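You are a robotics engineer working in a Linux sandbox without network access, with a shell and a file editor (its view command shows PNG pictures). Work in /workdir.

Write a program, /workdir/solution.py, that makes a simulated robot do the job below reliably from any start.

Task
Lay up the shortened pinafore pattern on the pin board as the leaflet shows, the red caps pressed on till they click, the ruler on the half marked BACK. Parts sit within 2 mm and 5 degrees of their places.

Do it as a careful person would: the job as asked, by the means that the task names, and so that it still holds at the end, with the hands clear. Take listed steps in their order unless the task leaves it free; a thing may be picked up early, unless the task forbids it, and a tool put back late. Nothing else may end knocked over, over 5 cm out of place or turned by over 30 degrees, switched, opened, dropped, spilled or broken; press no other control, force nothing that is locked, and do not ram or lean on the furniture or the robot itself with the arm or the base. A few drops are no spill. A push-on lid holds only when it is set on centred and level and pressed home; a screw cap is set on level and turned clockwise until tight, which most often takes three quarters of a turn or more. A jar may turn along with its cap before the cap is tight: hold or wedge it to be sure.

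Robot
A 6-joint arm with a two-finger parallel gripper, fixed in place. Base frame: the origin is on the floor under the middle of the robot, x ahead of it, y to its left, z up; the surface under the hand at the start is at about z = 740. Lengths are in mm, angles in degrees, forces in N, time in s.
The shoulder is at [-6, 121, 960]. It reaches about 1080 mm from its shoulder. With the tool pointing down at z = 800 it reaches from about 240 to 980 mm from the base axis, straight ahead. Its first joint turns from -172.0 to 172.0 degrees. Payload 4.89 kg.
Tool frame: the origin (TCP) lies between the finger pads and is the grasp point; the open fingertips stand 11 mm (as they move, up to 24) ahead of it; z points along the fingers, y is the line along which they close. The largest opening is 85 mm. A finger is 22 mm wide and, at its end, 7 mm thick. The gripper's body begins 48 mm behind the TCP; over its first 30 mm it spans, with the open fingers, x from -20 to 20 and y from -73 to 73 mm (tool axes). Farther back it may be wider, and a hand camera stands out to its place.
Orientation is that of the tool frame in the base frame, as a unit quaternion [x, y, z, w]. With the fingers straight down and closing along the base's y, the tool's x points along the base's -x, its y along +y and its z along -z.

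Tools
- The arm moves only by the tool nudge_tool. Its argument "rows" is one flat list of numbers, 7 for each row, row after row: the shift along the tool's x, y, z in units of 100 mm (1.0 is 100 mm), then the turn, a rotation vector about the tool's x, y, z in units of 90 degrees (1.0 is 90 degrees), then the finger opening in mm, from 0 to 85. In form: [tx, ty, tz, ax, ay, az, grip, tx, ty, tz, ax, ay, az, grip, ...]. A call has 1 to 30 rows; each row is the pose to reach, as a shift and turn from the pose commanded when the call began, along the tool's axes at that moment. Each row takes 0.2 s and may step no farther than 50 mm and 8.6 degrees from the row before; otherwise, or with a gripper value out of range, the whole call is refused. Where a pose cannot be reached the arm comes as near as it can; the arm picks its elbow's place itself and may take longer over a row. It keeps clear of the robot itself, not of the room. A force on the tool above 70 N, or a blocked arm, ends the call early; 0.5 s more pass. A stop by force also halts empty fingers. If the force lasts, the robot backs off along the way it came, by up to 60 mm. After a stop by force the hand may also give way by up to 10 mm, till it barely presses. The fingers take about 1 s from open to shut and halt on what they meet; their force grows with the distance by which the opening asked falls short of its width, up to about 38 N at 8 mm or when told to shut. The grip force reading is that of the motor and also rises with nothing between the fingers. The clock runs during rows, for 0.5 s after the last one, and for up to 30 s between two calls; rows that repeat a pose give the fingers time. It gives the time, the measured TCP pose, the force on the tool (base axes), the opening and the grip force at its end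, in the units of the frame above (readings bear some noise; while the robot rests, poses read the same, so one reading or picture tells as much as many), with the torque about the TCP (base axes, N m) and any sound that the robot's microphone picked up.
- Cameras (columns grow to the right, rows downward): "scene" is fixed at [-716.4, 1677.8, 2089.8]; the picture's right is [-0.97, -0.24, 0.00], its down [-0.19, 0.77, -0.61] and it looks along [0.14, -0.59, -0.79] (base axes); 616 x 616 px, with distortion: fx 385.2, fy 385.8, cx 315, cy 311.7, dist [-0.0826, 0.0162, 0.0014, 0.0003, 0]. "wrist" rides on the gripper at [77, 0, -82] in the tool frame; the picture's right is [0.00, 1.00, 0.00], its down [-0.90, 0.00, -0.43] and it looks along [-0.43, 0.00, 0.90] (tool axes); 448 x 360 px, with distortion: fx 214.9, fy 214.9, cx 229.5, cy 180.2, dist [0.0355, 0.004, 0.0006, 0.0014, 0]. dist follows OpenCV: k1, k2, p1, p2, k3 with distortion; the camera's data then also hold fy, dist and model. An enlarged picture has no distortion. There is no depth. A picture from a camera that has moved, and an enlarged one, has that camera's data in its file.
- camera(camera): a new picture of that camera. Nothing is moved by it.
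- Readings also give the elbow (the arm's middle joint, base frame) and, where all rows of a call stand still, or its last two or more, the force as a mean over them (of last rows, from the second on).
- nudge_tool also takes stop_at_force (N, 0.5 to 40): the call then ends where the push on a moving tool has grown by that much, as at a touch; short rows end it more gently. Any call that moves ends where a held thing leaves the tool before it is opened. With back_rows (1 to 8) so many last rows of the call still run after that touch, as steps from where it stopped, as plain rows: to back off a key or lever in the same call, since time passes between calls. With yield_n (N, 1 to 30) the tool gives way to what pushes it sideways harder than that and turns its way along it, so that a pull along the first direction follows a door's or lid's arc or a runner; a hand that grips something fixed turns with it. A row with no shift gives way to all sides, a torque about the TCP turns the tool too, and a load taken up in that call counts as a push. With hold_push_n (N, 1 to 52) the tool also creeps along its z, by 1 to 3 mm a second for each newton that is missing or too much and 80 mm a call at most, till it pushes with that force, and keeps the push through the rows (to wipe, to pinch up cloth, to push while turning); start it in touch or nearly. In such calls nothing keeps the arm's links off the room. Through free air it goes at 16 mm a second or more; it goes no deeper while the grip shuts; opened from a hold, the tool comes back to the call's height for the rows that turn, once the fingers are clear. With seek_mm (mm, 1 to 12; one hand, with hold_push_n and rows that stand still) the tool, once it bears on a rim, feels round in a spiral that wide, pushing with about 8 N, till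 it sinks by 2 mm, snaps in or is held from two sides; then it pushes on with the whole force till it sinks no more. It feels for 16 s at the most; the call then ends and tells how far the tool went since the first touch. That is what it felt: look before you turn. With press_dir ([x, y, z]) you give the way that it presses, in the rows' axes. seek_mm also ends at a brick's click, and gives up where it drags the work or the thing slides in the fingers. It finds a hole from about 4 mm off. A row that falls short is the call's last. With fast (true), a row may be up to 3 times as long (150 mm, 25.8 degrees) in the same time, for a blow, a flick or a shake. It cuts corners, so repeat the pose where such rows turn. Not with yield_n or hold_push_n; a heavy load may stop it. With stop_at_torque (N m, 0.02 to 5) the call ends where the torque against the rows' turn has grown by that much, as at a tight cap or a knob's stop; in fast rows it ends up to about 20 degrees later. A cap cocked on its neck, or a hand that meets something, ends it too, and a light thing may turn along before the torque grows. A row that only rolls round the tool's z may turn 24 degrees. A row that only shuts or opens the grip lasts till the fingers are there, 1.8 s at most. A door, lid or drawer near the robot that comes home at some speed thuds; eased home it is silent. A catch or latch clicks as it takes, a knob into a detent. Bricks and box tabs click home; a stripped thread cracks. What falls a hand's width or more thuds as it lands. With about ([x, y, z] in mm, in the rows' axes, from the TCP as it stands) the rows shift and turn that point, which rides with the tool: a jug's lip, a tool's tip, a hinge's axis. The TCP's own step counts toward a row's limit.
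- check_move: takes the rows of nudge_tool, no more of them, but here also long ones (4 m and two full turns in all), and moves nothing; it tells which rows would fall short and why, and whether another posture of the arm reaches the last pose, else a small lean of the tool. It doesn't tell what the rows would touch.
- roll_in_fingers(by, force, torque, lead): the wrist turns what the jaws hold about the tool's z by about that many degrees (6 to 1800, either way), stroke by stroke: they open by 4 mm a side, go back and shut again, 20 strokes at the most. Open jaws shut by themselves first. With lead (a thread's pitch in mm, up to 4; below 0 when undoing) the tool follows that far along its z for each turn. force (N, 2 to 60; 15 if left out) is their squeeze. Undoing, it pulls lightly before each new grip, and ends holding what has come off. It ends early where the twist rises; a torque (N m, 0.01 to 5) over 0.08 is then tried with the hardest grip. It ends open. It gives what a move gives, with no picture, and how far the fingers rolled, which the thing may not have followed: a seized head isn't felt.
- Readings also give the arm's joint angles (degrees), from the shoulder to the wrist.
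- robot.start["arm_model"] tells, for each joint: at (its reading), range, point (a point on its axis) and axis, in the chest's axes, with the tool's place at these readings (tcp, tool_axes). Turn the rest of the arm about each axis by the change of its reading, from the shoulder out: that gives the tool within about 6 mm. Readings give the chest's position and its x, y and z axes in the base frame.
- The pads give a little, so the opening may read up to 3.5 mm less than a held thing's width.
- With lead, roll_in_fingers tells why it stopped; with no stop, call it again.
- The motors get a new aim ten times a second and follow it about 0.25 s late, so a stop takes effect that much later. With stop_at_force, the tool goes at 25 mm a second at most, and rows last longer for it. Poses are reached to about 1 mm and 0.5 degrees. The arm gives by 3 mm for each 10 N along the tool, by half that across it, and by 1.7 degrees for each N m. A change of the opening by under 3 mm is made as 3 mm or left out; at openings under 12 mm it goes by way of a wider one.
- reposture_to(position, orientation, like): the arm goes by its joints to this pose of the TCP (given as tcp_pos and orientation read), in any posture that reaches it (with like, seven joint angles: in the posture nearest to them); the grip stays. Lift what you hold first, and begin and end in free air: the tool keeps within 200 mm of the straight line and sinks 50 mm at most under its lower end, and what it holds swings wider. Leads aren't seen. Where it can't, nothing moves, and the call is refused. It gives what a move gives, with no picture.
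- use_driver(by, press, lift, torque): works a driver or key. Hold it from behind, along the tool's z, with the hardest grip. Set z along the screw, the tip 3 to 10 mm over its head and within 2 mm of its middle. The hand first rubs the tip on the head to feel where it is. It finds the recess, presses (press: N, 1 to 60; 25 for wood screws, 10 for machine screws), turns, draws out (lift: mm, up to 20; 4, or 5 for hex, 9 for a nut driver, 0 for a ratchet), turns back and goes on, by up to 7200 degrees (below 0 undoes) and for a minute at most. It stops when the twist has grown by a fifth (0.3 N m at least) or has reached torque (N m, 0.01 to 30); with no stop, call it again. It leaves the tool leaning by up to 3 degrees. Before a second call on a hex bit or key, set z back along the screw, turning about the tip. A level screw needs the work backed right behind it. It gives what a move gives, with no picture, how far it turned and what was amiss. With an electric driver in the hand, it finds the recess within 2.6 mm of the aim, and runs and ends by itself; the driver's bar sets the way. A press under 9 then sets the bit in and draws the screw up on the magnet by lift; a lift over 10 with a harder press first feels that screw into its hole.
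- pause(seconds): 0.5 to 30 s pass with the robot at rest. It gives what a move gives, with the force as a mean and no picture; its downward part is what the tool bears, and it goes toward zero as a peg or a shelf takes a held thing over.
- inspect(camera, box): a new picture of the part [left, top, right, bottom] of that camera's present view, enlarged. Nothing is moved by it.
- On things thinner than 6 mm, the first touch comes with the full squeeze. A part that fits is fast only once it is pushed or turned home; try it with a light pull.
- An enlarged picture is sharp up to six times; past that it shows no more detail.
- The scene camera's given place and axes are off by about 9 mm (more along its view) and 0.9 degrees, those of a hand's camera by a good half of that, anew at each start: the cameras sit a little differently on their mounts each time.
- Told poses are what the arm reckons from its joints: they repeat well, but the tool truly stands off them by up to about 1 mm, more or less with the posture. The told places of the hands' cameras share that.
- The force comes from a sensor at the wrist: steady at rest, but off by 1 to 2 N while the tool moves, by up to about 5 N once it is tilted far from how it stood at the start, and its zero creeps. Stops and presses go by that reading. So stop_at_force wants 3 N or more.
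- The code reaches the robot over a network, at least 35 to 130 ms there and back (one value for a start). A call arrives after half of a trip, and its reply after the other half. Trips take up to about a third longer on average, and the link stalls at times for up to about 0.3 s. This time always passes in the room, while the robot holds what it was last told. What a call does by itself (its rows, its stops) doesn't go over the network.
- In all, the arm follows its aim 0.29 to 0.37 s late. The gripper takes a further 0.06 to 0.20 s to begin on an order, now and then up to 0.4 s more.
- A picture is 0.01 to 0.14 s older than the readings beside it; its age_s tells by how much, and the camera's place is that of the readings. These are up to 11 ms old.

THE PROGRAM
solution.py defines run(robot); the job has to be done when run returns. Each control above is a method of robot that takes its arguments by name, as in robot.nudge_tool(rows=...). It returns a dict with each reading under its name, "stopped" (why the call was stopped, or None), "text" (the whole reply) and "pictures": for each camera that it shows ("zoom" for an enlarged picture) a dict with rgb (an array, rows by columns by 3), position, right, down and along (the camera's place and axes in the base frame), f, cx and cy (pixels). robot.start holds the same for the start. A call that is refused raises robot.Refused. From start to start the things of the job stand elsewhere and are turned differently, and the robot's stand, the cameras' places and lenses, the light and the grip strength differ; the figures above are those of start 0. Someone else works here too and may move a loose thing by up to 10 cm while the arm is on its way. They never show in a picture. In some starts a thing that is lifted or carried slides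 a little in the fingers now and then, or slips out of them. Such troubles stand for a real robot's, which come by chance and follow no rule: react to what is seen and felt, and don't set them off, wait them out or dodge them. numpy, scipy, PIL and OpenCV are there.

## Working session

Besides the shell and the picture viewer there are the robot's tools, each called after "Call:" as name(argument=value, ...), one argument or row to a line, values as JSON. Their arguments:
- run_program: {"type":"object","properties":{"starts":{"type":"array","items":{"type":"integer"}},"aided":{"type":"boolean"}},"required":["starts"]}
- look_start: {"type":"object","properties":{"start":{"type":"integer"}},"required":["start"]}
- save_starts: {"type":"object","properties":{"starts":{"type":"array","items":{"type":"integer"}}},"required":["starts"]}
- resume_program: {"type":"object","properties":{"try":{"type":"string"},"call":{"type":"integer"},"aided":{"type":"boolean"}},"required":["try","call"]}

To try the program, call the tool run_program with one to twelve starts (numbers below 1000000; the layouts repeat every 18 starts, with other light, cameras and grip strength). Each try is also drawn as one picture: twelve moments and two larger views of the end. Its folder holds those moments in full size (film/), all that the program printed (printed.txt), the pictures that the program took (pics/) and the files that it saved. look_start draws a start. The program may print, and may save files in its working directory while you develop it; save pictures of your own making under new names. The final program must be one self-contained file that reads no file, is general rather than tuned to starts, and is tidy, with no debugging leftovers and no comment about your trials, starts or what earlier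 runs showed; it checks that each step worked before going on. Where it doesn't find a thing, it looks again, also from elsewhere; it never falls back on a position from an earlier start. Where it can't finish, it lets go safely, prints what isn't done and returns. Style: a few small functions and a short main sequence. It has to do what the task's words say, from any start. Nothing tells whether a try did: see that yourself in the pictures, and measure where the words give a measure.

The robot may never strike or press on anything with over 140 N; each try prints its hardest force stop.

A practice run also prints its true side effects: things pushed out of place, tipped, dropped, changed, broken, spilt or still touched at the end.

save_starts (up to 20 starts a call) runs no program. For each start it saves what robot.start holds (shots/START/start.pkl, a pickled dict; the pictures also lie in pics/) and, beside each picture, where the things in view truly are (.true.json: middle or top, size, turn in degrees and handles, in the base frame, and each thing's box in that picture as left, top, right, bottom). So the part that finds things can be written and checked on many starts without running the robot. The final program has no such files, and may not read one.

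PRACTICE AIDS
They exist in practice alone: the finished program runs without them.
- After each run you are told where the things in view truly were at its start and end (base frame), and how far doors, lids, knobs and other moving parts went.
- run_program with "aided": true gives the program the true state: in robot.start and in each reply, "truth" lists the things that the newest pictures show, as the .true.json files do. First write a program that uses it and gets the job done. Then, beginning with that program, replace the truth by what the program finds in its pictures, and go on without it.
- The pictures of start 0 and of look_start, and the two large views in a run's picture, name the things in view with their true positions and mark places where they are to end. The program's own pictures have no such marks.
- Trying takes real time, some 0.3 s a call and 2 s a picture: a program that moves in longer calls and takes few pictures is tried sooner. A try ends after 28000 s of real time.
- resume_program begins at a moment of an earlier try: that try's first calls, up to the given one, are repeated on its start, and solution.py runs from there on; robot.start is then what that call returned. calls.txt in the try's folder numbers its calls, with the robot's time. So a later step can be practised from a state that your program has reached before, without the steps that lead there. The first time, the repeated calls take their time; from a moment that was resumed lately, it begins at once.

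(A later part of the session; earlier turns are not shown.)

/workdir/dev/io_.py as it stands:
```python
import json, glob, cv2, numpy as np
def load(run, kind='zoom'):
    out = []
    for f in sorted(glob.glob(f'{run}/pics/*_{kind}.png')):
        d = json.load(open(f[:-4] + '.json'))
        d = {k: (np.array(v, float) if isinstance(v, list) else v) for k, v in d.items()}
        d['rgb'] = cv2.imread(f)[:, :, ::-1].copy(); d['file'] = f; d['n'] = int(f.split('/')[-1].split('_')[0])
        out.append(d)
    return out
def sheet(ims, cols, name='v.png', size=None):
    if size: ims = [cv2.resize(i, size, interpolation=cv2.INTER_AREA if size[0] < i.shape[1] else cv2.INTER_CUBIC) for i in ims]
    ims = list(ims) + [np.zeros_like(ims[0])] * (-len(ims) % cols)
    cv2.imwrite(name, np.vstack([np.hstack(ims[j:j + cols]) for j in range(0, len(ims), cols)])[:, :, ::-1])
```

Call:
run_program(
  starts=[0,1,2],
  aided=true,
)

```text
start 0: the program ran to its end; ended at 105 s after 84 calls; force stops 0; side effects: none; picture: runs/011_start0/film.png
truly, at the start (base frame, mm): pin board middle [613.0, 175.0, 767.0], turned -4.0 degrees; back bodice template middle [711.0, -22.0, 760.0], turned -94.0 degrees; back skirt template middle [425.0, -125.0, 756.0], turned 178.0 degrees; back side strip middle [703.0, -96.0, 760.0], turned -112.0 degrees; joining bar middle [386.0, 4.0, 744.0], turned -52.0 degrees; front bodice template middle [711.0, 442.0, 760.0], turned -86.0 degrees; front skirt template middle [492.0, 491.0, 760.0], turned 90.0 degrees; front side strip middle [767.0, 593.0, 760.0], turned 152.0 degrees; joining bar middle [384.0, 637.0, 744.0], turned -170.0 degrees; press cap middle [515.0, -4.0, 758.0], turned -113.0 degrees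; press cap middle [557.0, 647.0, 749.0], turned -174.0 degrees; press cap middle [605.0, 557.0, 758.0], turned -73.0 degrees; pattern work board middle [635.0, 210.0, 744.0], turned -90.0 degrees
truly, at the end (base frame, mm): pin board middle [613.0, 175.0, 767.0], turned -4.0 degrees; back bodice template middle [711.0, -22.0, 760.0], turned -94.0 degrees; back skirt template middle [425.0, -125.0, 756.0], turned 178.0 degrees; back side strip middle [703.0, -96.0, 760.0], turned -112.0 degrees; joining bar middle [386.0, 4.0, 744.0], turned -52.0 degrees; front bodice template middle [711.0, 442.0, 760.0], turned -86.0 degrees; front skirt template middle [492.0, 491.0, 760.0], turned 90.0 degrees; front side strip middle [767.0, 593.0, 760.0], turned 152.0 degrees; joining bar middle [384.0, 637.0, 744.0], turned -170.0 degrees; seam ruler middle [608.0, -202.0, 755.0], turned -90.0 degrees; press cap middle [515.0, -4.0, 758.0], turned -113.0 degrees; press cap middle [566.0, -53.0, 758.0], turned -173.0 degrees; pattern work board middle [635.0, 210.0, 744.0], turned -90.0 degrees
board [612.1 175.8 749.2] [ 0.1   0.15 -3.94] mount [ 0.3  5.4 -8.1] [-0.2  -0.07 -0.2 ] 0.79

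start 1: the program ran to its end; ended at 120 s after 96 calls; force stops 0; side effects: none; picture: runs/011_start1/film.png
truly, at the start (base frame, mm): pin board middle [695.0, 310.0, 767.0], turned -90.0 degrees; back bodice template middle [761.0, 78.0, 760.0], turned -94.0 degrees; back skirt template middle [462.0, -124.0, 751.0], turned 135.0 degrees; back side strip middle [753.0, 5.0, 760.0], turned -112.0 degrees; joining bar middle [527.0, 70.0, 753.0], turned 160.0 degrees; front bodice template middle [761.0, 543.0, 760.0], turned -86.0 degrees; front skirt template middle [541.0, 552.0, 760.0], turned -2.0 degrees; front side strip middle [764.0, 687.0, 760.0], turned 22.0 degrees; joining bar middle [610.0, 722.0, 750.0], turned -134.0 degrees; seam ruler middle [755.0, -58.0, 760.0], turned -90.0 degrees; press cap middle [620.0, -99.0, 748.0], turned -173.0 degrees; press cap middle [512.0, 11.0, 749.0], turned 113.0 degrees
truly, at the end (base frame, mm): pin board middle [695.0, 310.0, 767.0], turned -90.0 degrees; back bodice template middle [761.0, 78.0, 760.0], turned -94.0 degrees; back side strip middle [753.0, 5.0, 760.0], turned -112.0 degrees; front bodice template middle [761.0, 543.0, 760.0], turned -86.0 degrees; front skirt template middle [541.0, 552.0, 760.0], turned -2.0 degrees; front side strip middle [764.0, 687.0, 760.0], turned 22.0 degrees; joining bar middle [610.0, 722.0, 750.0], turned -134.0 degrees; press cap middle [605.0, 670.0, 758.0], turned 21.0 degrees; press cap middle [670.0, 725.0, 749.0], turned -14.0 degrees
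board [695.6 309.7 749.8] [ -0.43   0.16 -89.96] mount [2.2 6.6 8.3] [ 0.38  0.07 -0.29] 0.82

start 2: the program ran to its end; ended at 102 s after 84 calls; force stops 0; side effects: none; picture: runs/011_start2/film.png
truly, at the start (base frame, mm): pin board middle [751.0, 260.0, 767.0], turned 84.0 degrees; back bodice template middle [861.0, 28.0, 760.0], turned -94.0 degrees; back skirt template middle [687.0, -32.0, 760.0], turned 165.0 degrees; back side strip middle [853.0, -45.0, 760.0], turned -112.0 degrees; front bodice template middle [861.0, 493.0, 760.0], turned -86.0 degrees; front skirt template middle [702.0, 507.0, 760.0], turned -93.0 degrees; front side strip middle [853.0, 566.0, 760.0], turned -68.0 degrees; joining bar middle [547.0, 575.0, 744.0], turned 155.0 degrees; seam ruler middle [855.0, -108.0, 760.0], turned -90.0 degrees; press cap middle [578.0, -68.0, 749.0], turned -131.0 degrees; press cap middle [505.0, 35.0, 749.0], turned -51.0 degrees; press cap middle [501.0, 487.0, 749.0], turned -161.0 degrees
truly, at the end (base frame, mm): pin board middle [751.0, 260.0, 767.0], turned 84.0 degrees; back skirt template middle [687.0, -32.0, 760.0], turned 165.0 degrees; front bodice template middle [861.0, 493.0, 760.0], turned -86.0 degrees; front skirt template middle [702.0, 507.0, 760.0], turned -93.0 degrees; front side strip middle [853.0, 566.0, 760.0], turned -68.0 degrees; joining bar middle [547.0, 575.0, 744.0], turned 155.0 degrees; press cap middle [782.0, 653.0, 758.0], turned 155.0 degrees; goods board middle [685.0, 680.0, 504.0], turned -90.0 degrees
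board [751.  260.7 749.8] [ 0.13  0.22 84.09] mount [ 1.5  2.3 -0.4] [-0.3   0.01 -0.63] 0.82
```

```bash
cd /workdir && ls . src dev runs && cat dev/build.sh && cat src/a_geom.py src/b_shapes.py
```

```text
.:
a.png
b.png
dev
m_scene.png
m_wrist.png
pics
runs
shots
solution.py
src
start0
v.png
v2.png
v3.png

dev:
ba.py
base.py
build.sh
dv.py
io_.py
outl.py
pins0.py
t1.py
t2.py
t3.py
x1.py
x2.py

runs:
002_start1
003_start6
004_start6
005_start6
006_start6
007_start6
008_start16
009_start16
010_start16
011_start0
011_start1
011_start2

src:
a_geom.py
b_shapes.py
c_vision.py
d_arm.py
e_search.py
f_bench.py
#!/bin/bash
# usage: build.sh [appendix ...]
cd /workdir; cat src/[a-y]_*.py "$@" > solution.py
"""Lays up the shortened pinafore pattern on the pin board.

The hand camera finds the parts by their shapes and is calibrated on the board.
Each part is measured in the fingers against the pins before it is lowered, and
checked where it lies afterwards. Poses are 4 x 4 matrices; mm, degrees and N.
"""
import itertools

import cv2
import numpy as np
from scipy.spatial.transform import Rotation


class Trouble(Exception):
    """A step did not work out."""


# ---------------------------------------------------------------- poses

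def pose(shift=(0, 0, 0), turn=(0, 0, 0)):
    """The pose with this origin and this rotation vector."""
    matrix = np.eye(4)
    matrix[:3, :3] = Rotation.from_rotvec(turn, degrees=True).as_matrix()
    matrix[:3, 3] = shift
    return matrix


def spin(x=0.0, y=0.0, z=0.0):
    return pose(turn=(x, y, z))


def turn_of(matrix):
    return Rotation.from_matrix(matrix[:3, :3]).as_rotvec(degrees=True)


def carry(matrix, points):
    return np.asarray(points, float) @ matrix[:3, :3].T + matrix[:3, 3]


def raised(matrix, height):
    return pose((0, 0, height)) @ matrix


def tilt_of(matrix):
    return np.degrees(np.arccos(np.clip(matrix[2, 2], -1, 1)))


def bearing(vector):
    return np.degrees(np.arctan2(vector[1], vector[0]))


def unit(vectors):
    return vectors / np.maximum(np.linalg.norm(vectors, axis=-1, keepdims=True), 1e-9)


inv = np.linalg.inv


# ---------------------------------------------------------------- the kit
# Sizes are in the board's frame: the origin is the middle of its face, x runs
# towards the half marked BACK and y towards the shoulder straps.

def ring(radius, count, z=0.0, centre=(0, 0)):
    angles = np.arange(count) * 2 * np.pi / count
    return np.c_[centre[0] + radius * np.cos(angles), centre[1] + radius * np.sin(angles), np.full(count, z)]


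def turned(profile, centre=(0, 0)):
    """Points on a round body with this profile of (radius, height)."""
    return np.vstack([ring(radius, 36, z, centre) for radius, z in profile])


def box(length, width, centre=(0, 0), yaw=0.0):
    corners = np.array([[-1, -1, 0], [1, -1, 0], [1, 1, 0], [-1, 1, 0]]) * [length / 2, width / 2, 0]
    return carry(pose((*centre, 0), (0, 0, yaw)), corners)[:, :2]


def along_outline(corners, pitch):
    """Evenly spaced points of a closed outline and its outward normals there."""
    corners = np.array(corners, float)
    if cv2.contourArea(corners.astype(np.float32), True) < 0:
        corners = corners[::-1]
    points, normals = [], []
    for a, b in zip(corners, np.roll(corners, -1, axis=0)):
        count = max(1, round(np.linalg.norm(b - a) / pitch))
        points += [a + (b - a) * (i + 0.5) / count for i in range(count)]
        normals += [unit(b - a)[::-1] * [1, -1]] * count
    return np.array(points), np.array(normals)


class Shape:
    """A thing as the camera sees it: a plate with holes, and round bodies on it.

    Its own frame is the board's as it lies in its place, moved to `seat`.
    """

    def __init__(self, name, kind, seat, outline=None, thick=0.0, holes=(), bodies=(), pitch=2.5):
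        self.name, self.kind, self.thick, self.bodies = name, kind, thick, list(bodies)
        self.seat, self.model = pose(seat), kind if kind in ('bar', 'cap') else name
        self.holes = np.array([(x - seat[0], y - seat[1], 0) for x, y in holes] or [(0, 0, 0)], float)
        self.rim = self.out = np.zeros((0, 3))
        self.outline = ring(CAP_RADIUS, 12)[:, :2]
        if outline is not None:
            self.outline = np.array(outline, float) - seat[:2]
            points, normals = along_outline(self.outline, pitch)
            self.rim = np.c_[points, np.full(len(points), thick)]
            self.out = np.c_[normals, np.zeros(len(points))]
        self.outer = len(self.rim)
        for hole in self.holes[:len(holes)]:
            self.rim = np.vstack([self.rim, ring(HOLE_RADIUS, 14, thick, hole)])
            self.out = np.vstack([self.out, -ring(1, 14)])

    def edges(self, eye):
        """Points of the edges that show from `eye`, and the way the edges run there."""
        wall_shows = np.sum((eye - self.rim) * self.out, axis=1) > 0
        foot = wall_shows & (np.arange(len(self.rim)) < self.outer) & (self.thick > PLATE)
        runs = np.cross([0, 0, 1], self.out)
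        points, ways = [self.rim, self.rim[foot] * [1, 1, 0]], [runs, runs[foot]]
        for body, lowest in self.bodies:
            hull = silhouette(body, eye)
            for a, b in zip(hull, np.roll(hull, -1, axis=0)):
                count = int(np.linalg.norm(b - a) / 1.5) + 1
                if max(a[2], b[2]) > lowest:
                    points.append(a + np.outer((np.arange(count) + 0.5) / count, b - a))
                    ways.append(np.tile(unit(b - a), (count, 1)))
        return np.vstack(points), np.vstack(ways)


def silhouette(body, eye):
    """The points of a convex body that make its outline as seen from `eye`."""
    ahead = unit(body.mean(axis=0) - eye)
    across = np.linalg.svd(ahead[None])[2][1:]
    flat = (body - eye) @ across.T / ((body - eye) @ ahead)[:, None]
    return body[cv2.convexHull((flat * 1000).astype(np.float32), returnPoints=False)[:, 0]]


def mirrored(points, side):
    return [(side * x, y) for x, y in points]


HOLE_RADIUS, CAP_RADIUS, CAP_HEIGHT = 3.0, 8.0, 17.5
PLATE, BAR_THICK, BOARD_THICK, MAT_THICK, KNOB_TOP = 2.5, 8.0, 12.0, 9.0, 22.0
TALL_PINS, TALL = [(20, -0.4), (20, -36.4)], 24.5
INNER_PINS, INNER = [(60.3, 26.5), (97.7, -66.25)], 14.5
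OUTER_PINS, OUTER = [(80.3, 41.0), (122.25, -62.85)], 12.5
PINS = [(side * x, y, top) for pins, top in ((TALL_PINS, TALL), (INNER_PINS, INNER), (OUTER_PINS, OUTER))
        for x, y in pins for side in (1, -1)]

ARMHOLE = [(4, -17.9), (78, -17.9), (60.1, 56.3), (51.2, 61.7), (47.5, 65.2), (44.8, 69.8), (43.3, 74.4),
           (42.1, 81), (41.7, 88), (41.8, 96), (43, 110.5), (26.1, 113.5), (23.4, 99.2)]
NECKLINE = {1: [(21.9, 91.7), (19.5, 85.2), (17.1, 81.2), (14.3, 77.9), (9.5, 74.8), (4, 72.6)],
            -1: [(20.6, 79.7), (18.8, 72.6), (16.8, 68.6), (13.1, 64.8), (8.9, 62.4), (4, 60.5)]}
SKIRT = [(4, -19), (90.6, -19), (118.2, -87.5), (104, -91.6), (90.5, -95), (75.4, -98.2), (60.6, -100.6),
         (48, -102), (35.3, -103), (20, -103.4), (4, -103.4)]
STRIP = [(62.4, 53.3), (79.3, -17.4), (91.1, -17.4), (119.3, -87), (140.2, -78.5), (83.5, 61.8)]
KNOB = [(turned([(6, 16), (7.4, 17.8), (7.4, 20), (6.8, 21.3), (5.5, 22)]), 0)]
CAP = [(turned([(7.9, 0), (7.9, 16), (7.3, 17.1), (4, 17.5)]), -1)]

BOARD = Shape('pin board', 'board', (0, 0, -BOARD_THICK), box(320, 250, (0, -0.5)), BOARD_THICK, pitch=5, bodies=[
    (turned([(2.45, BOARD_THICK + top - 8), (2.45, BOARD_THICK + top - 3.5), (1.25, BOARD_THICK + top)], (x, y))[::2],
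     BOARD_THICK + top - 7) for x, y, top in PINS])


def the_parts():
    """The parts in the order of the leaflet's steps."""
    halves = (('front', -1), ('back', 1))
    parts = [Shape(f'{half} bodice', 'template', (side * 27, 42.7, 0), mirrored(ARMHOLE + NECKLINE[side], side),
                   PLATE, mirrored([TALL_PINS[0], INNER_PINS[0]], side), KNOB) for half, side in halves]
    parts += [Shape(f'{half} skirt', 'template', (side * 50, -67.4, 0), mirrored(SKIRT, side),
                    PLATE, mirrored([TALL_PINS[1], INNER_PINS[1]], side), KNOB) for half, side in halves]
    parts += [Shape(f'{half} side strip', 'strip', (side * 103, -10.2, 0), mirrored(STRIP, side),
                    PLATE, mirrored(OUTER_PINS, side), KNOB) for half, side in halves]
    parts += [Shape(f'{half} joining bar', 'bar', (side * 20, -18.4, PLATE), box(18, 56, (side * 20, -18.4)),
                    BAR_THICK, mirrored(TALL_PINS, side), pitch=1.5) for half, side in halves]
    parts += [Shape(f'{half} {piece} cap', 'cap', (side * x, y, PLATE + BAR_THICK), bodies=CAP)
              for half, side in halves for piece, (x, y) in zip(('bodice', 'skirt'), TALL_PINS)]
    middle = np.mean(INNER_PINS, axis=0)
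    return parts + [Shape('seam ruler', 'ruler', (*middle, PLATE), box(20, 150, middle, 22), PLATE, INNER_PINS, KNOB)]
```

```bash
cd /workdir && cat src/c_vision.py src/d_arm.py
```

```text
# ---------------------------------------------------------------- measuring in pictures

def fingertip(opening):
    """How far the fingertips stand ahead of the TCP at this opening."""
    return np.interp(opening, (0, 16, 30, 50, 70, 85), (24.2, 24.3, 23.5, 21, 16.3, 11))


class View:
    """An undistorted picture of the hand camera, with the hand's pose and opening."""

    def __init__(self, picture, tool, opening):
        self.rgb = cv2.GaussianBlur(picture['rgb'].astype(np.float32), (0, 0), 0.7)
        self.f, self.centre = picture['f'], np.array([picture['cx'], picture['cy']])
        self.told = pose(picture['position'])
        axes = np.c_[picture['right'], picture['down'], picture['along']]
        self.told[:3, :3] = Rotation.from_matrix(axes).as_matrix()
        self.camera, self.tool, self.opening = self.told, tool, opening

    def project(self, points):
        local = carry(inv(self.camera), points)
        return self.centre + self.f * local[:, :2] / np.maximum(local[:, 2:], 1)

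    def colours(self, pixels):
        pixels = pixels.astype(np.float32)
        return cv2.remap(self.rgb, pixels[..., 0], pixels[..., 1], cv2.INTER_LINEAR, borderMode=cv2.BORDER_REPLICATE)

    def shows(self, points):
        """Which points are inside the picture and not behind the gripper."""
        pixels = self.project(points)
        clear = np.all((pixels > 4) & (pixels < np.array(self.rgb.shape[1::-1]) - 5), axis=1)
        eye = carry(inv(self.tool), self.camera[:3, 3])
        rays = carry(inv(self.tool), points) - eye
        for x in (13, 6, 0, -6, -12):
            part = (x - eye[0]) / np.minimum(rays[:, 0], -1e-6)
            y, back = abs(eye[1] + part * rays[:, 1]), fingertip(self.opening) - eye[2] - part * rays[:, 2]
            side = y - self.opening / 2
            finger = (back > -2) & (side > -1.5) & (side < 10 + 0.6 * np.maximum(back - 8, 0))
            clear &= ~((part < 1) & (finger | (back > 42) & (side < 45)))
        return clear


def inside(outline, points):
    """Which of the 2D points lie within the outline."""
    a, b = outline[:, None], np.roll(outline, -1, axis=0)[:, None]
    spans = (a[..., 1] > points[:, 1]) != (b[..., 1] > points[:, 1])
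    share = (points[:, 1] - a[..., 1]) / np.where(spans, b[..., 1] - a[..., 1], 1)
    return np.sum(spans & (points[:, 0] < a[..., 0] + share * (b[..., 0] - a[..., 0])), axis=0) % 2 == 1


def covered(view, points, things):
    """Which points are hidden behind one of the (shape, pose) things."""
    hidden = np.zeros(len(points), bool)
    for shape, at in things:
        eye, local = carry(inv(at), view.camera[:3, 3]), carry(inv(at), points)
        layers = [(shape.outline * 1.05, z) for z in ((CAP_HEIGHT, 9, 0) if shape.kind == 'cap' else (shape.thick,))]
        for outline, z in layers + [(ring(9, 12)[:, :2], z) for z in (20, 10) if shape.bodies is KNOB]:
            part = (z - eye[2]) / (local[:, 2] - eye[2])
            hidden |= (part < 1) & inside(outline, (eye + part[:, None] * (local - eye))[:, :2])
    return hidden


def edge_gaps(view, shape, at, reach, things=()):
    """Looks for the shape's edges within `reach` mm of where the pose puts them.

    Gives the edge points, the directions across the edges and how far off each
    edge was found; NaN where none was.
    """
    eye = view.camera[:3, 3]
    points, ways = shape.edges(carry(inv(at), eye))
    points, ways = carry(at, points), ways @ at[:3, :3].T
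    keep = view.shows(points) & ~covered(view, points, things)
    points, ways = points[keep], ways[keep]
    if not len(points):
        return points, ways, np.zeros(0)
    across = unit(np.cross(points - eye, ways))
    pixels = view.project(points)
    run = unit(view.project(points + 0.1 * ways) - pixels)
    normal = run[:, ::-1] * [1, -1]
    scale = np.sum((view.project(points + 0.1 * across) - pixels) * normal, axis=1) * 10
    width = np.maximum(reach * abs(scale), 1.5)
    steps = np.arange(-np.ceil(width.max()) - 2, np.ceil(width.max()) + 2.1, 0.5)
    lines = pixels[:, None] + steps[:, None] * normal[:, None]
    profile = sum(view.colours(lines + side * run[:, None]) for side in (-1.5, 0, 1.5)) / 3
    slope = np.linalg.norm(profile[:, 2:] - profile[:, :-2], axis=2)
    before, here, after, steps = slope[:, :-2], slope[:, 1:-1], slope[:, 2:], steps[2:-2]
    peaks = (here >= before) & (here > after) & (here > 4) & (abs(steps) <= width[:, None])
    merit = peaks * np.sqrt(here) * np.exp(-(steps / width[:, None]) ** 2)
    best = np.arange(len(points)), merit.argmax(axis=1)
    bend = np.maximum(2 * here - before - after, 1e-6)[best]
    gaps = (steps[best[1]] + 0.25 * (after - before)[best] / bend) / scale
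    return points, across, np.where(peaks[best], gaps, np.nan)


def support(views, shape, at, things=(), within=0.5):
    """The share of the shape's visible edges that the pictures show in their place."""
    gaps = np.concatenate([edge_gaps(view, shape, at, within * 1.5, things)[2] for view in views])
    return np.sum(abs(gaps) < within) / max(len(gaps), 25)


def fit(views, shape, at, reach=4.0, slack=(20, 20, 20, 20, 20, 20), things=(), mount=None):
    """Moves the pose till the shape's edges lie on those in the pictures.

    `slack` is how far the pose may be off, along and about the base axes. With
    `mount`, the camera's error on its mount is fitted too, and set in place.
    """
    first, size = at, 6 if mount is None else 12
    stiff = 1 / np.r_[slack[:3], np.radians(slack[3:]), 20, 20, 20, np.radians([2, 2, 2])][:size]
    for width in np.geomspace(reach, 0.7, 8).tolist() + [0.7]:
        drift = np.r_[at[:3, 3] - first[:3, 3], np.radians(turn_of(at @ inv(first))), np.zeros(6)][:size]
        rows, goals = [np.diag(stiff)], [-drift * stiff]
        for view in views:
            points, across, gaps = edge_gaps(view, shape, at, width, things)
            points, across, gaps = (values[np.isfinite(gaps)] for values in (points, across, gaps))
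            weight = 1 / np.hypot(0.3 * width, gaps) / max(1, 1.5 * width) / 2
            axes, eye = view.camera[:3, :3], view.camera[:3, 3]
            slopes = np.c_[across, np.cross(points - at[:3, 3], across),
                           -across @ axes, -np.cross(points - eye, across) @ axes]
            rows.append(slopes[:, :size] * weight[:, None])
            goals.append(gaps * weight)
        step = np.linalg.lstsq(np.vstack(rows), np.concatenate(goals), rcond=None)[0]
        at = pose(at[:3, 3] + step[:3], np.degrees(step[3:6])) @ pose(-at[:3, 3]) @ at
        if mount is not None:
            mount[:] = mount @ pose(step[6:9], np.degrees(step[9:]))
            for view in views:
                view.camera = view.told @ mount
    return at


# ---------------------------------------------------------------- the arm

SHOULDER, ARM_OFFSET, WRIST_LINK, HAND_LENGTH, FULL_STRETCH = np.array([60, 0, 960]), 134, 100, 242, 811
DOWNWARD = spin(y=180)


def posture(tool):
    """The first joint's angle, the arm's stretch and the last joint's angle at this pose."""
    wrist = tool[:3, 3] - HAND_LENGTH * tool[:3, 2] - SHOULDER
    first = np.arctan2(wrist[1], wrist[0]) - np.arcsin(min(1, ARM_OFFSET / np.hypot(*wrist[:2])))
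    hinge = np.array([-np.sin(first), np.cos(first), 0])
    stretch = np.linalg.norm(wrist - ARM_OFFSET * hinge - WRIST_LINK * unit(np.cross(tool[:3, 2], hinge)))
    return np.degrees(first), stretch, bearing((hinge @ tool[:3, 1], hinge @ tool[:3, 0]))


def in_reach(tool):
    _, stretch, roll = posture(tool)
    return 240 < stretch < FULL_STRETCH and abs(roll) < 166


def coordinates(tool):
    """Position, lean and yaw of a pose; the yaw counts the way the last joint can go."""
    axis = np.cross([0, 0, -1], tool[:3, 2])
    lean = unit(axis) * (180 - tilt_of(tool))
    yaw = bearing((pose(turn=-lean) @ tool @ DOWNWARD)[:3, 0])
    first, _, roll = posture(tool)
    return np.r_[tool[:3, 3], lean, yaw + 360 * round((first - roll - yaw) / 360)]


def from_coordinates(values):
    return pose(values[:3], values[3:6]) @ spin(z=values[6]) @ DOWNWARD


class Arm:
    """Moves the hand and takes its pictures."""

    def __init__(self, robot):
        self.robot, self.grip, self.heard = robot, 85.0, ''
        self.read(robot.start)
        self.lens = View(robot.start['pictures']['wrist'], self.at, self.opening)
        self.bracket = inv(self.at) @ self.lens.told
        self.mount = np.eye(4)

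    def read(self, reply):
        self.at = pose(reply['tcp_pos'], Rotation.from_quat(reply['orientation']).as_rotvec(degrees=True))
        self.opening, self.force = reply['grip_width'], np.array(reply['wrist_force'])
        self.heard += reply['text']
        return reply

    def follow(self, poses, **options):
        """Goes through the poses in one call; tells whether the call was stopped."""
        steps = [inv(self.at) @ goal for goal in poses]
        rows = [float(value) for step in steps for value in (*step[:3, 3] / 100, *turn_of(step) / 90, self.grip)]
        return self.read(self.robot.nudge_tool(rows=rows, **options))['stopped'] is not None

    def move(self, goal, step=40.0, **options):
        """Goes straight to the pose; tells whether it was stopped on the way."""
        for _ in range(8):
            start = coordinates(self.at)
            way = coordinates(goal) - start
            count = int(max(np.linalg.norm(way[:3]) / step, (np.linalg.norm(way[3:6]) + abs(way[6])) / 8)) + 1
            poses = [from_coordinates(start + way * (i + 1) / count) for i in range(min(count, 30))]
            if self.follow(poses, **options):
                return True
            if count <= 30:
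                break
        return False

    def settle(self, goal):
        """Goes to the pose in free air, as closely as the joints allow."""
        for _ in range(3):
            if self.move(goal):
                raise Trouble('the hand met something on its way')
            if np.linalg.norm(self.at[:3, 3] - goal[:3, 3]) < 0.45:
                break
        if np.linalg.norm(self.at[:3, 3] - goal[:3, 3]) > 5:
            raise Trouble('the hand did not get to its place')

    def travel(self, goal, height):
        """Goes to the pose with the TCP no lower than `height` on the way across."""
        for waypoint in (self.at, goal):
            if waypoint[2, 3] < height - 3 and self.move(raised(waypoint, height - waypoint[2, 3])):
                raise Trouble('the hand met something on its way')
        if self.move(goal) or np.linalg.norm(self.at[:3, 3] - goal[:3, 3]) > 15:
            raise Trouble('the hand did not get to its place')

    def set_grip(self, opening):
        self.grip = float(opening)
        self.follow([self.at] * 3)

    def rest(self):
        self.read(self.robot.pause(seconds=0.5))

    def look(self, points=None):
        """A picture that frames the points, or the camera's whole view."""
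        size = np.array(self.lens.rgb.shape[1::-1], float)
        low, span = np.zeros(2), size
        if points is not None:
            self.lens.camera = self.at @ self.bracket @ self.mount
            pixels = np.clip(self.lens.project(points), 0, size)
            span = size * np.clip(np.max((np.ptp(pixels, axis=0) + 16) / size), 1 / 5, 1)
            low = np.clip((pixels.min(axis=0) + pixels.max(axis=0) - span) / 2, 0, size - span)
        reply = self.robot.inspect(camera='wrist', box=[int(value) for value in (*low, *(low + span))])
        view = View(reply['pictures']['zoom'], self.at, self.opening)
        view.camera = view.told @ self.mount
        return view

    def viewpoint(self, target, distance, yaw=None, slant=11.0, aside=0.0):
        """A pose from which the camera sees the target clear of the fingers, more aslant if it is far."""
        yaw = bearing(target - SHOULDER) if yaw is None else yaw
        for angle in np.arange(slant, 60, 3):
            camera = pose(target, (0, 0, yaw)) @ spin(y=-angle) @ pose((0, aside, distance))
            tool = camera @ spin(y=11) @ DOWNWARD @ pose(-self.bracket[:3, 3])
            if in_reach(tool):
                return tool
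        return None
```

```bash
cd /workdir && cat src/e_search.py src/f_bench.py dev/dv.py dev/x2.py
```

```text
# ---------------------------------------------------------------- finding things

def disc(size):
    return cv2.getStructuringElement(cv2.MORPH_ELLIPSE, (int(size) | 1,) * 2)


def opened(mask, size):
    return cv2.morphologyEx(mask.astype(np.uint8), cv2.MORPH_OPEN, disc(size)) > 0


def is_red(rgb):
    return (rgb[..., 0] > 1.75 * rgb[..., 1]) & (rgb[..., 0] > rgb[..., 1] + 20) & (rgb[..., 1] < 1.55 * rgb[..., 2] + 4)


def colour_marks(rgb, cell):
    """Where a flat picture shows the mat, a dark knob, a red cap, or yellow and brown parts."""
    red, green, blue = rgb.transpose(2, 0, 1)
    around = cv2.morphologyEx(green, cv2.MORPH_CLOSE, disc(27 / cell))
    mat = (green > 1.2 * red + 2) & (green > blue)
    warm = (red > 1.55 * blue) & (green > 1.2 * blue) & (red > green)
    return {'mat': mat, 'knob': opened((green < 0.68 * around) & ~mat & ~is_red(rgb), 8 / cell),
            'warm': opened(warm, 10 / cell), 'red': opened(is_red(rgb), 6 / cell)}


def edge_directions(rgb):
    """The edges of a picture as complex numbers of twice their angle, of length 1 where they are clear."""
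    light = np.log(rgb + 25)
    slope = cv2.Sobel(light, -1, 0, 1) + 1j * cv2.Sobel(light, -1, 1, 0)
    field = np.sum(slope ** 2, axis=2) / (np.sum(abs(slope) ** 2, axis=2) + 0.12 ** 2)
    return cv2.GaussianBlur(field.real, (0, 0), 1.2) + 1j * cv2.GaussianBlur(field.imag, (0, 0), 1.2)


class Chart:
    """Pictures laid flat on the ground, as if seen from straight above."""

    def __init__(self, views, middle, half_size, ground, cell=1.0):
        self.corner, self.cell, self.ground = np.array(middle[:2]) - half_size, cell, ground
        self.cells = self.corner + cell * np.indices((2 * np.array(half_size) / cell).astype(int)).transpose(1, 2, 0)
        flat = self.cells.reshape(-1, 2)
        points, shape = np.c_[flat, ground(flat) + PLATE], self.cells.shape[:2]
        self.field, self.marks, best = np.zeros(shape, np.complex64), {}, np.zeros(shape)
        for view in views:
            rgb = view.colours(view.project(points).reshape(*shape, 2))
            seen = view.shows(points).reshape(shape)
            rays = view.camera[:3, 3] - points
            merit = seen * (view.f * rays[:, 2] ** 2 / np.linalg.norm(rays, axis=1) ** 3).reshape(shape)
            self.field, best = np.where(merit > best, edge_directions(rgb), self.field), np.maximum(merit, best)
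            for name, mask in colour_marks(rgb, cell).items():
                self.marks[name] = self.marks.get(name, False) | mask & seen

    def near(self, point, radius):
        return np.linalg.norm(self.cells - point[:2], axis=2) < radius

    def blobs(self, mask, least_area):
        """The places of the cells of each patch of the mask."""
        count, labels, stats, _ = cv2.connectedComponentsWithStats(mask.astype(np.uint8))
        return [self.cells[labels == i] for i in range(1, count) if stats[i, 4] * self.cell ** 2 >= least_area]

    def lying(self, xy, yaw=0.0):
        return pose((*xy, self.ground(np.array([xy]))[0]), (0, 0, yaw))

    def matches(self, shape, where, count=4):
        """The best (score, pose) pairs of the shape's outline, with its origin within the mask."""
        spots = 2 * np.argwhere(where[::2, ::2])
        margin = int(np.linalg.norm(shape.outline, axis=1).max() / self.cell) + 2
        field = np.pad(self.field, margin)
        starts = (spots + margin) @ [field.shape[1], 1]
        rim, out = shape.rim[:, :2] @ [1, 1j] / self.cell, shape.out[:, :2] @ [1, 1j]
        yaws = np.arange(0, 360, 2.5)
        scores = np.zeros((len(yaws), len(spots)))
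        for row, turn in zip(scores, np.exp(1j * np.radians(yaws))):
            offsets = (np.round((rim * turn).real) * field.shape[1] + np.round((rim * turn).imag)).astype(int)
            row[:] = (field.take(starts[:, None] + offsets) @ np.conj(out * turn).astype(np.complex64) ** 2).real
        found = []
        while len(spots) and len(found) < count and scores.max() > 0:
            row, spot = np.unravel_index(scores.argmax(), scores.shape)
            found.append((scores[row, spot] / len(rim), self.lying(self.cells[tuple(spots[spot])], yaws[row])))
            scores[:, np.linalg.norm(spots - spots[spot], axis=1) * self.cell < 20] = 0
        return found

    def sightings(self, shape, where):
        """The (score, pose) pairs of places where this part may lie."""
        if shape.kind == 'cap':
            return [(0.5, self.lying(cells.mean(axis=0))) for cells in self.blobs(self.marks['red'] & where, 90)]
        mark = self.marks['warm' if shape.kind in ('strip', 'bar') else 'knob']
        return self.matches(shape, where & (cv2.dilate(mark.astype(np.uint8), disc(9)) > 0))


# ---------------------------------------------------------------- the work bench

TABLE_GUESS = 740.0
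PIN_POINTS = np.array(PINS) + [0, 0, BOARD_THICK]


class Bench:
    """What is known of the table: the mat, the board, the parts laid up and the loose ones."""

    def __init__(self, arm):
        self.arm, self.parts, self.laid, self.loose = arm, the_parts(), [], []
        self.table, self.mat, self.mat_outline, self.board = TABLE_GUESS, None, None, None

    def place_of(self, part):
        return self.board @ pose((0, 0, BOARD_THICK)) @ part.seat

    def on_board(self):
        return [(part, self.place_of(part)) for part in self.laid]

    def ground(self, xy):
        """The height of the table, mat or board at these places."""
        height = np.full(len(xy), self.table)
        for at, outline, top in ((self.mat, self.mat_outline, MAT_THICK),
                                 (self.board, BOARD.outline, MAT_THICK + BOARD_THICK)):
            local = (xy - at[:2, 3]) @ at[:2, :2]
            height[np.all(abs(local) < outline.max(axis=0), axis=1)] = self.table + top
        return height

    def view_of(self, target, radius, distance, **stance):
        """A picture of what lies within `radius` of the target, or None if the arm cannot get there."""
        tool = self.arm.viewpoint(np.array(target, float), distance, **stance)
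        if tool is None:
            return None
        self.arm.travel(tool, self.table + 100)
        self.arm.rest()
        return self.arm.look(target + ring(radius, 4))

    def spot_board(self, views, around):
        """The board's pose, if the pictures show it within 200 mm of that place."""
        top = self.table + MAT_THICK + BOARD_THICK - PLATE
        chart = Chart(views, around, (420, 420), lambda xy: np.full(len(xy), top), 3.0)
        for score, at in chart.matches(BOARD, chart.near(around, 200), 1):
            if score > 0.25:
                return fit(views, BOARD, raised(at, PLATE - BOARD_THICK), 10, (10, 10, 10, 0.3, 0.3, 3))
        return None

    def find_board(self):
        """Looks over the table for the green mat and the board on it."""
        for target in ((650, 300), (600, 0), (500, 600), (450, 250), (750, 250), (450, -350)):
            view = self.view_of((*target, self.table), 600, 450)
            if view is None:
                continue
            chart = Chart([view], target, (500, 600), lambda xy: np.full(len(xy), self.table + MAT_THICK), 3.0)
            green = chart.blobs(opened(chart.marks['mat'], 3), 8000)
            self.board = self.spot_board([view], np.vstack(green).mean(axis=0)) if green else None
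            if self.board is not None and self.calibrate():
                return
        raise Trouble('the pin board was not found')

    def calibrate(self):
        """Tells the board's ends apart by its pins, and fits the camera's mount to views from all round."""
        views, outward = [], bearing(self.board[:3, 3] - SHOULDER)
        for turn, slant in ((0, 11), (0, 38), (-40, 5), (-110, 20), (-40, 30), (10, -12), (55, 25), (110, 15)):
            view = self.view_of(self.board[:3, 3] + [0, 0, 20], 170, 270, yaw=outward + turn, slant=slant)
            if view is None:
                continue
            views.append(view)
            if len(views) == 1:
                ways = [fit(views, BOARD, self.board @ spin(z=half), 10, (10, 10, 10, 1, 1, 3)) for half in (0, 180)]
                self.board = max(ways, key=lambda at: support(views, BOARD, at, within=0.8))
            else:
                self.board = fit(views, BOARD, self.board, 7, (10, 10, 10, 0.5, 0.5, 3), mount=self.arm.mount)
        if len(views) < 4 or support(views, BOARD, self.board) < 0.55:
            self.arm.mount[:] = np.eye(4)
            return False
        self.table = self.board[2, 3] - MAT_THICK
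        return True

    def find_mat(self, views):
        """The mat's pose, with x pointing away from the robot, and its outline."""
        top = self.table + MAT_THICK - PLATE
        chart = Chart(views, self.board[:3, 3], (400, 650), lambda xy: np.full(len(xy), top), 2.0)
        green = np.vstack(chart.blobs(opened(chart.marks['mat'], 3), 8000))
        middle, sides, yaw = cv2.minAreaRect(green.astype(np.float32))
        yaw = (yaw + 90 * (sides[0] > sides[1]) + 90) % 180 - 90
        self.mat, self.mat_outline = pose((*middle, self.table), (0, 0, yaw)), box(*sorted(sides))

    def survey(self, slant=11.0):
        """Looks over the whole table and notes where the loose parts lie."""
        middle = self.board[:3, 3] if self.mat is None else self.mat[:3, 3]
        views = []
        for column, y in enumerate(np.arange(-450, 451, 225)):
            for x in (-290, -100, 90)[::(-1) ** column]:
                target = np.array([middle[0] + x, middle[1] + y, self.table])
                views.append(self.view_of(target, 165, 330, slant=slant))
        self.take_stock([view for view in views if view is not None])

    def take_stock(self, views):
        if self.mat is None:
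            self.find_mat(views)
        chart = Chart(views, self.mat[:3, 3] - [90, 0, 0], (340, 620), self.ground)
        local = (chart.cells - self.mat[:2, 3]) @ self.mat[:2, :2]
        where = (local[..., 0] < self.mat_outline[:, 0].max() + 15) | (abs(local[..., 1]) > 240)
        for part, at in self.on_board():
            where &= ~chart.near(at[:3, 3], 14)
        wanted = [part for part in self.parts if part not in self.laid]
        models = {part.model: part for part in wanted}
        found = [(score, part, at) for part in models.values() for score, at in chart.sightings(part, where)]
        self.loose = []
        for score, part, at in sorted(found, key=lambda item: -item[0]):
            taken = [other for other, its in self.loose if inside(other.outline, carry(inv(its), [at[:3, 3]])[:, :2])[0]]
            if score > 0.15 and (part.kind == 'cap' or not taken) and (
                    part.kind == 'cap' or sum(other.model == part.model for other, _ in self.loose) < sum(
                    other.model == part.model for other in wanted)):
                self.loose.append((part, at))
        self.found = found


import sys, glob
sys.path.insert(0, '/workdir/dev')
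from io_ import *
for f in sorted(glob.glob('/workdir/src/[a-y]_*.py')): exec(compile(open(f).read(), f, 'exec'))
np.set_printoptions(precision=2, suppress=True, linewidth=170)
NOM = np.eye(4); NOM[:3,:3] = np.c_[[0,1,0],[-0.903,0,-0.4297],[-0.4297,0,0.903]]; NOM[:3,3] = [76.8,0,-81.2]
def mkview(d, mount=np.eye(4), opening=85):
    v = View(d, None, opening); v.tool = v.told @ inv(NOM); v.camera = v.told @ mount; v.n = d.get('n'); return v
def p6(T): return np.r_[T[:3,3], turn_of(T)]
def draw(v, items, k=2):
    im = cv2.resize(v.rgb.clip(0,255).astype(np.uint8), None, fx=k, fy=k, interpolation=cv2.INTER_CUBIC)
    for it in items:
        sh, at = it[:2]
        pts, ac, g = edge_gaps(v, sh, at, 0.75, it[2] if len(it) > 2 else ())
        if len(pts):
            for (x, y), e in zip(v.project(pts), g):
                cv2.circle(im, (int(round((x+.5)*k-.5)), int(round((y+.5)*k-.5))), 1, (0,255,255) if abs(e) < 0.5 else (255,0,255), -1)
    return im
import pickle
def unpick(d):
    v = View.__new__(View); v.__dict__.update(d); v.rgb = v.rgb.astype(np.float32); return v
def lin(V, shape, at, f, names, reach=1.2, free=True):
    A=[];b=[]
    for v in V:
        p, ac, g = edge_gaps(v, shape, at, reach); ok=np.isfinite(g)
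        if not ok.any(): continue
        l = carry(inv(at), p[ok]); n = ac[ok] @ at[:3,:3]
        cols=[np.sum(x*n,1) for x in f(l)]
        A.append(np.c_[np.array(cols).T, n, np.cross(l,n)/50] if free else np.array(cols).T); b.append(g[ok])
    A=np.vstack(A); b=np.concatenate(b); w=np.ones(len(b))
    for i in range(10):
        x=np.linalg.lstsq(np.vstack([A*w[:,None],np.eye(A.shape[1])*1.0]),np.r_[b*w,np.zeros(A.shape[1])],rcond=None)[0]; w=1/np.hypot(0.15,A@x-b)
    print('   ',{k:round(float(v),2) for k,v in zip(names,x)}, 'mad', np.median(abs(A@x-b)).round(3), len(b))
import pickle, time
def pack(v):
    d = dict(v.__dict__); d['rgb'] = v.rgb.round().astype(np.uint8); return d
def run(robot):
    arm = Arm(robot); b = Bench(arm); allv = []; truth = {}
    look = arm.look; insp = robot.inspect
    def ins(**kw):
        r = insp(**kw)
        for t in r['truth']: truth[(t['name'], tuple(t['centre']))] = t
        return r
    robot.inspect = ins
    def lk(*a):
        v = look(*a); allv.append(v); return v
    arm.look = lk
    out = {}
    try:
        b.find_board(); out['ncal'] = len(allv)
        print('board', b.board[:3,3].round(1), turn_of(b.board).round(2), 'mount', arm.mount[:3,3].round(1), turn_of(arm.mount).round(2), support(allv[1:], BOARD, b.board).round(2))
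        b.take_stock = lambda views: None
        b.survey(); out['nsur'] = len(allv)
        out['close'] = []
        for t in sorted(truth.values(), key=lambda t: t['centre'][1]):
            r = {'joining bar': 30, 'press cap': 12}.get(t['name'], 78)
            if any(k in t['name'] for k in ('template', 'strip', 'ruler', 'joining', 'press cap')) and t['centre'][2] < 800 and t['centre'][2] > 735 and (t['tilt'] > 0 or t['centre'][2] < 752 and 'cap' not in t['name'] and 'bar' not in t['name'] or np.hypot(t['centre'][0]-60, t['centre'][1]) > 960):
                vs = [b.view_of(np.array(t['centre']) - [0,0,5], r + 22, 190, aside=a) for a in (-55, 55)]
                out['close'].append((t, [pack(v) for v in vs if v is not None]))
    finally:
        out.update(views=[pack(v) for v in allv[:out.get('nsur', 99)]], truth=list(truth.values()), board=b.board, mount=arm.mount, table=b.table)
        pickle.dump(out, open('survey.pkl', 'wb'))
```

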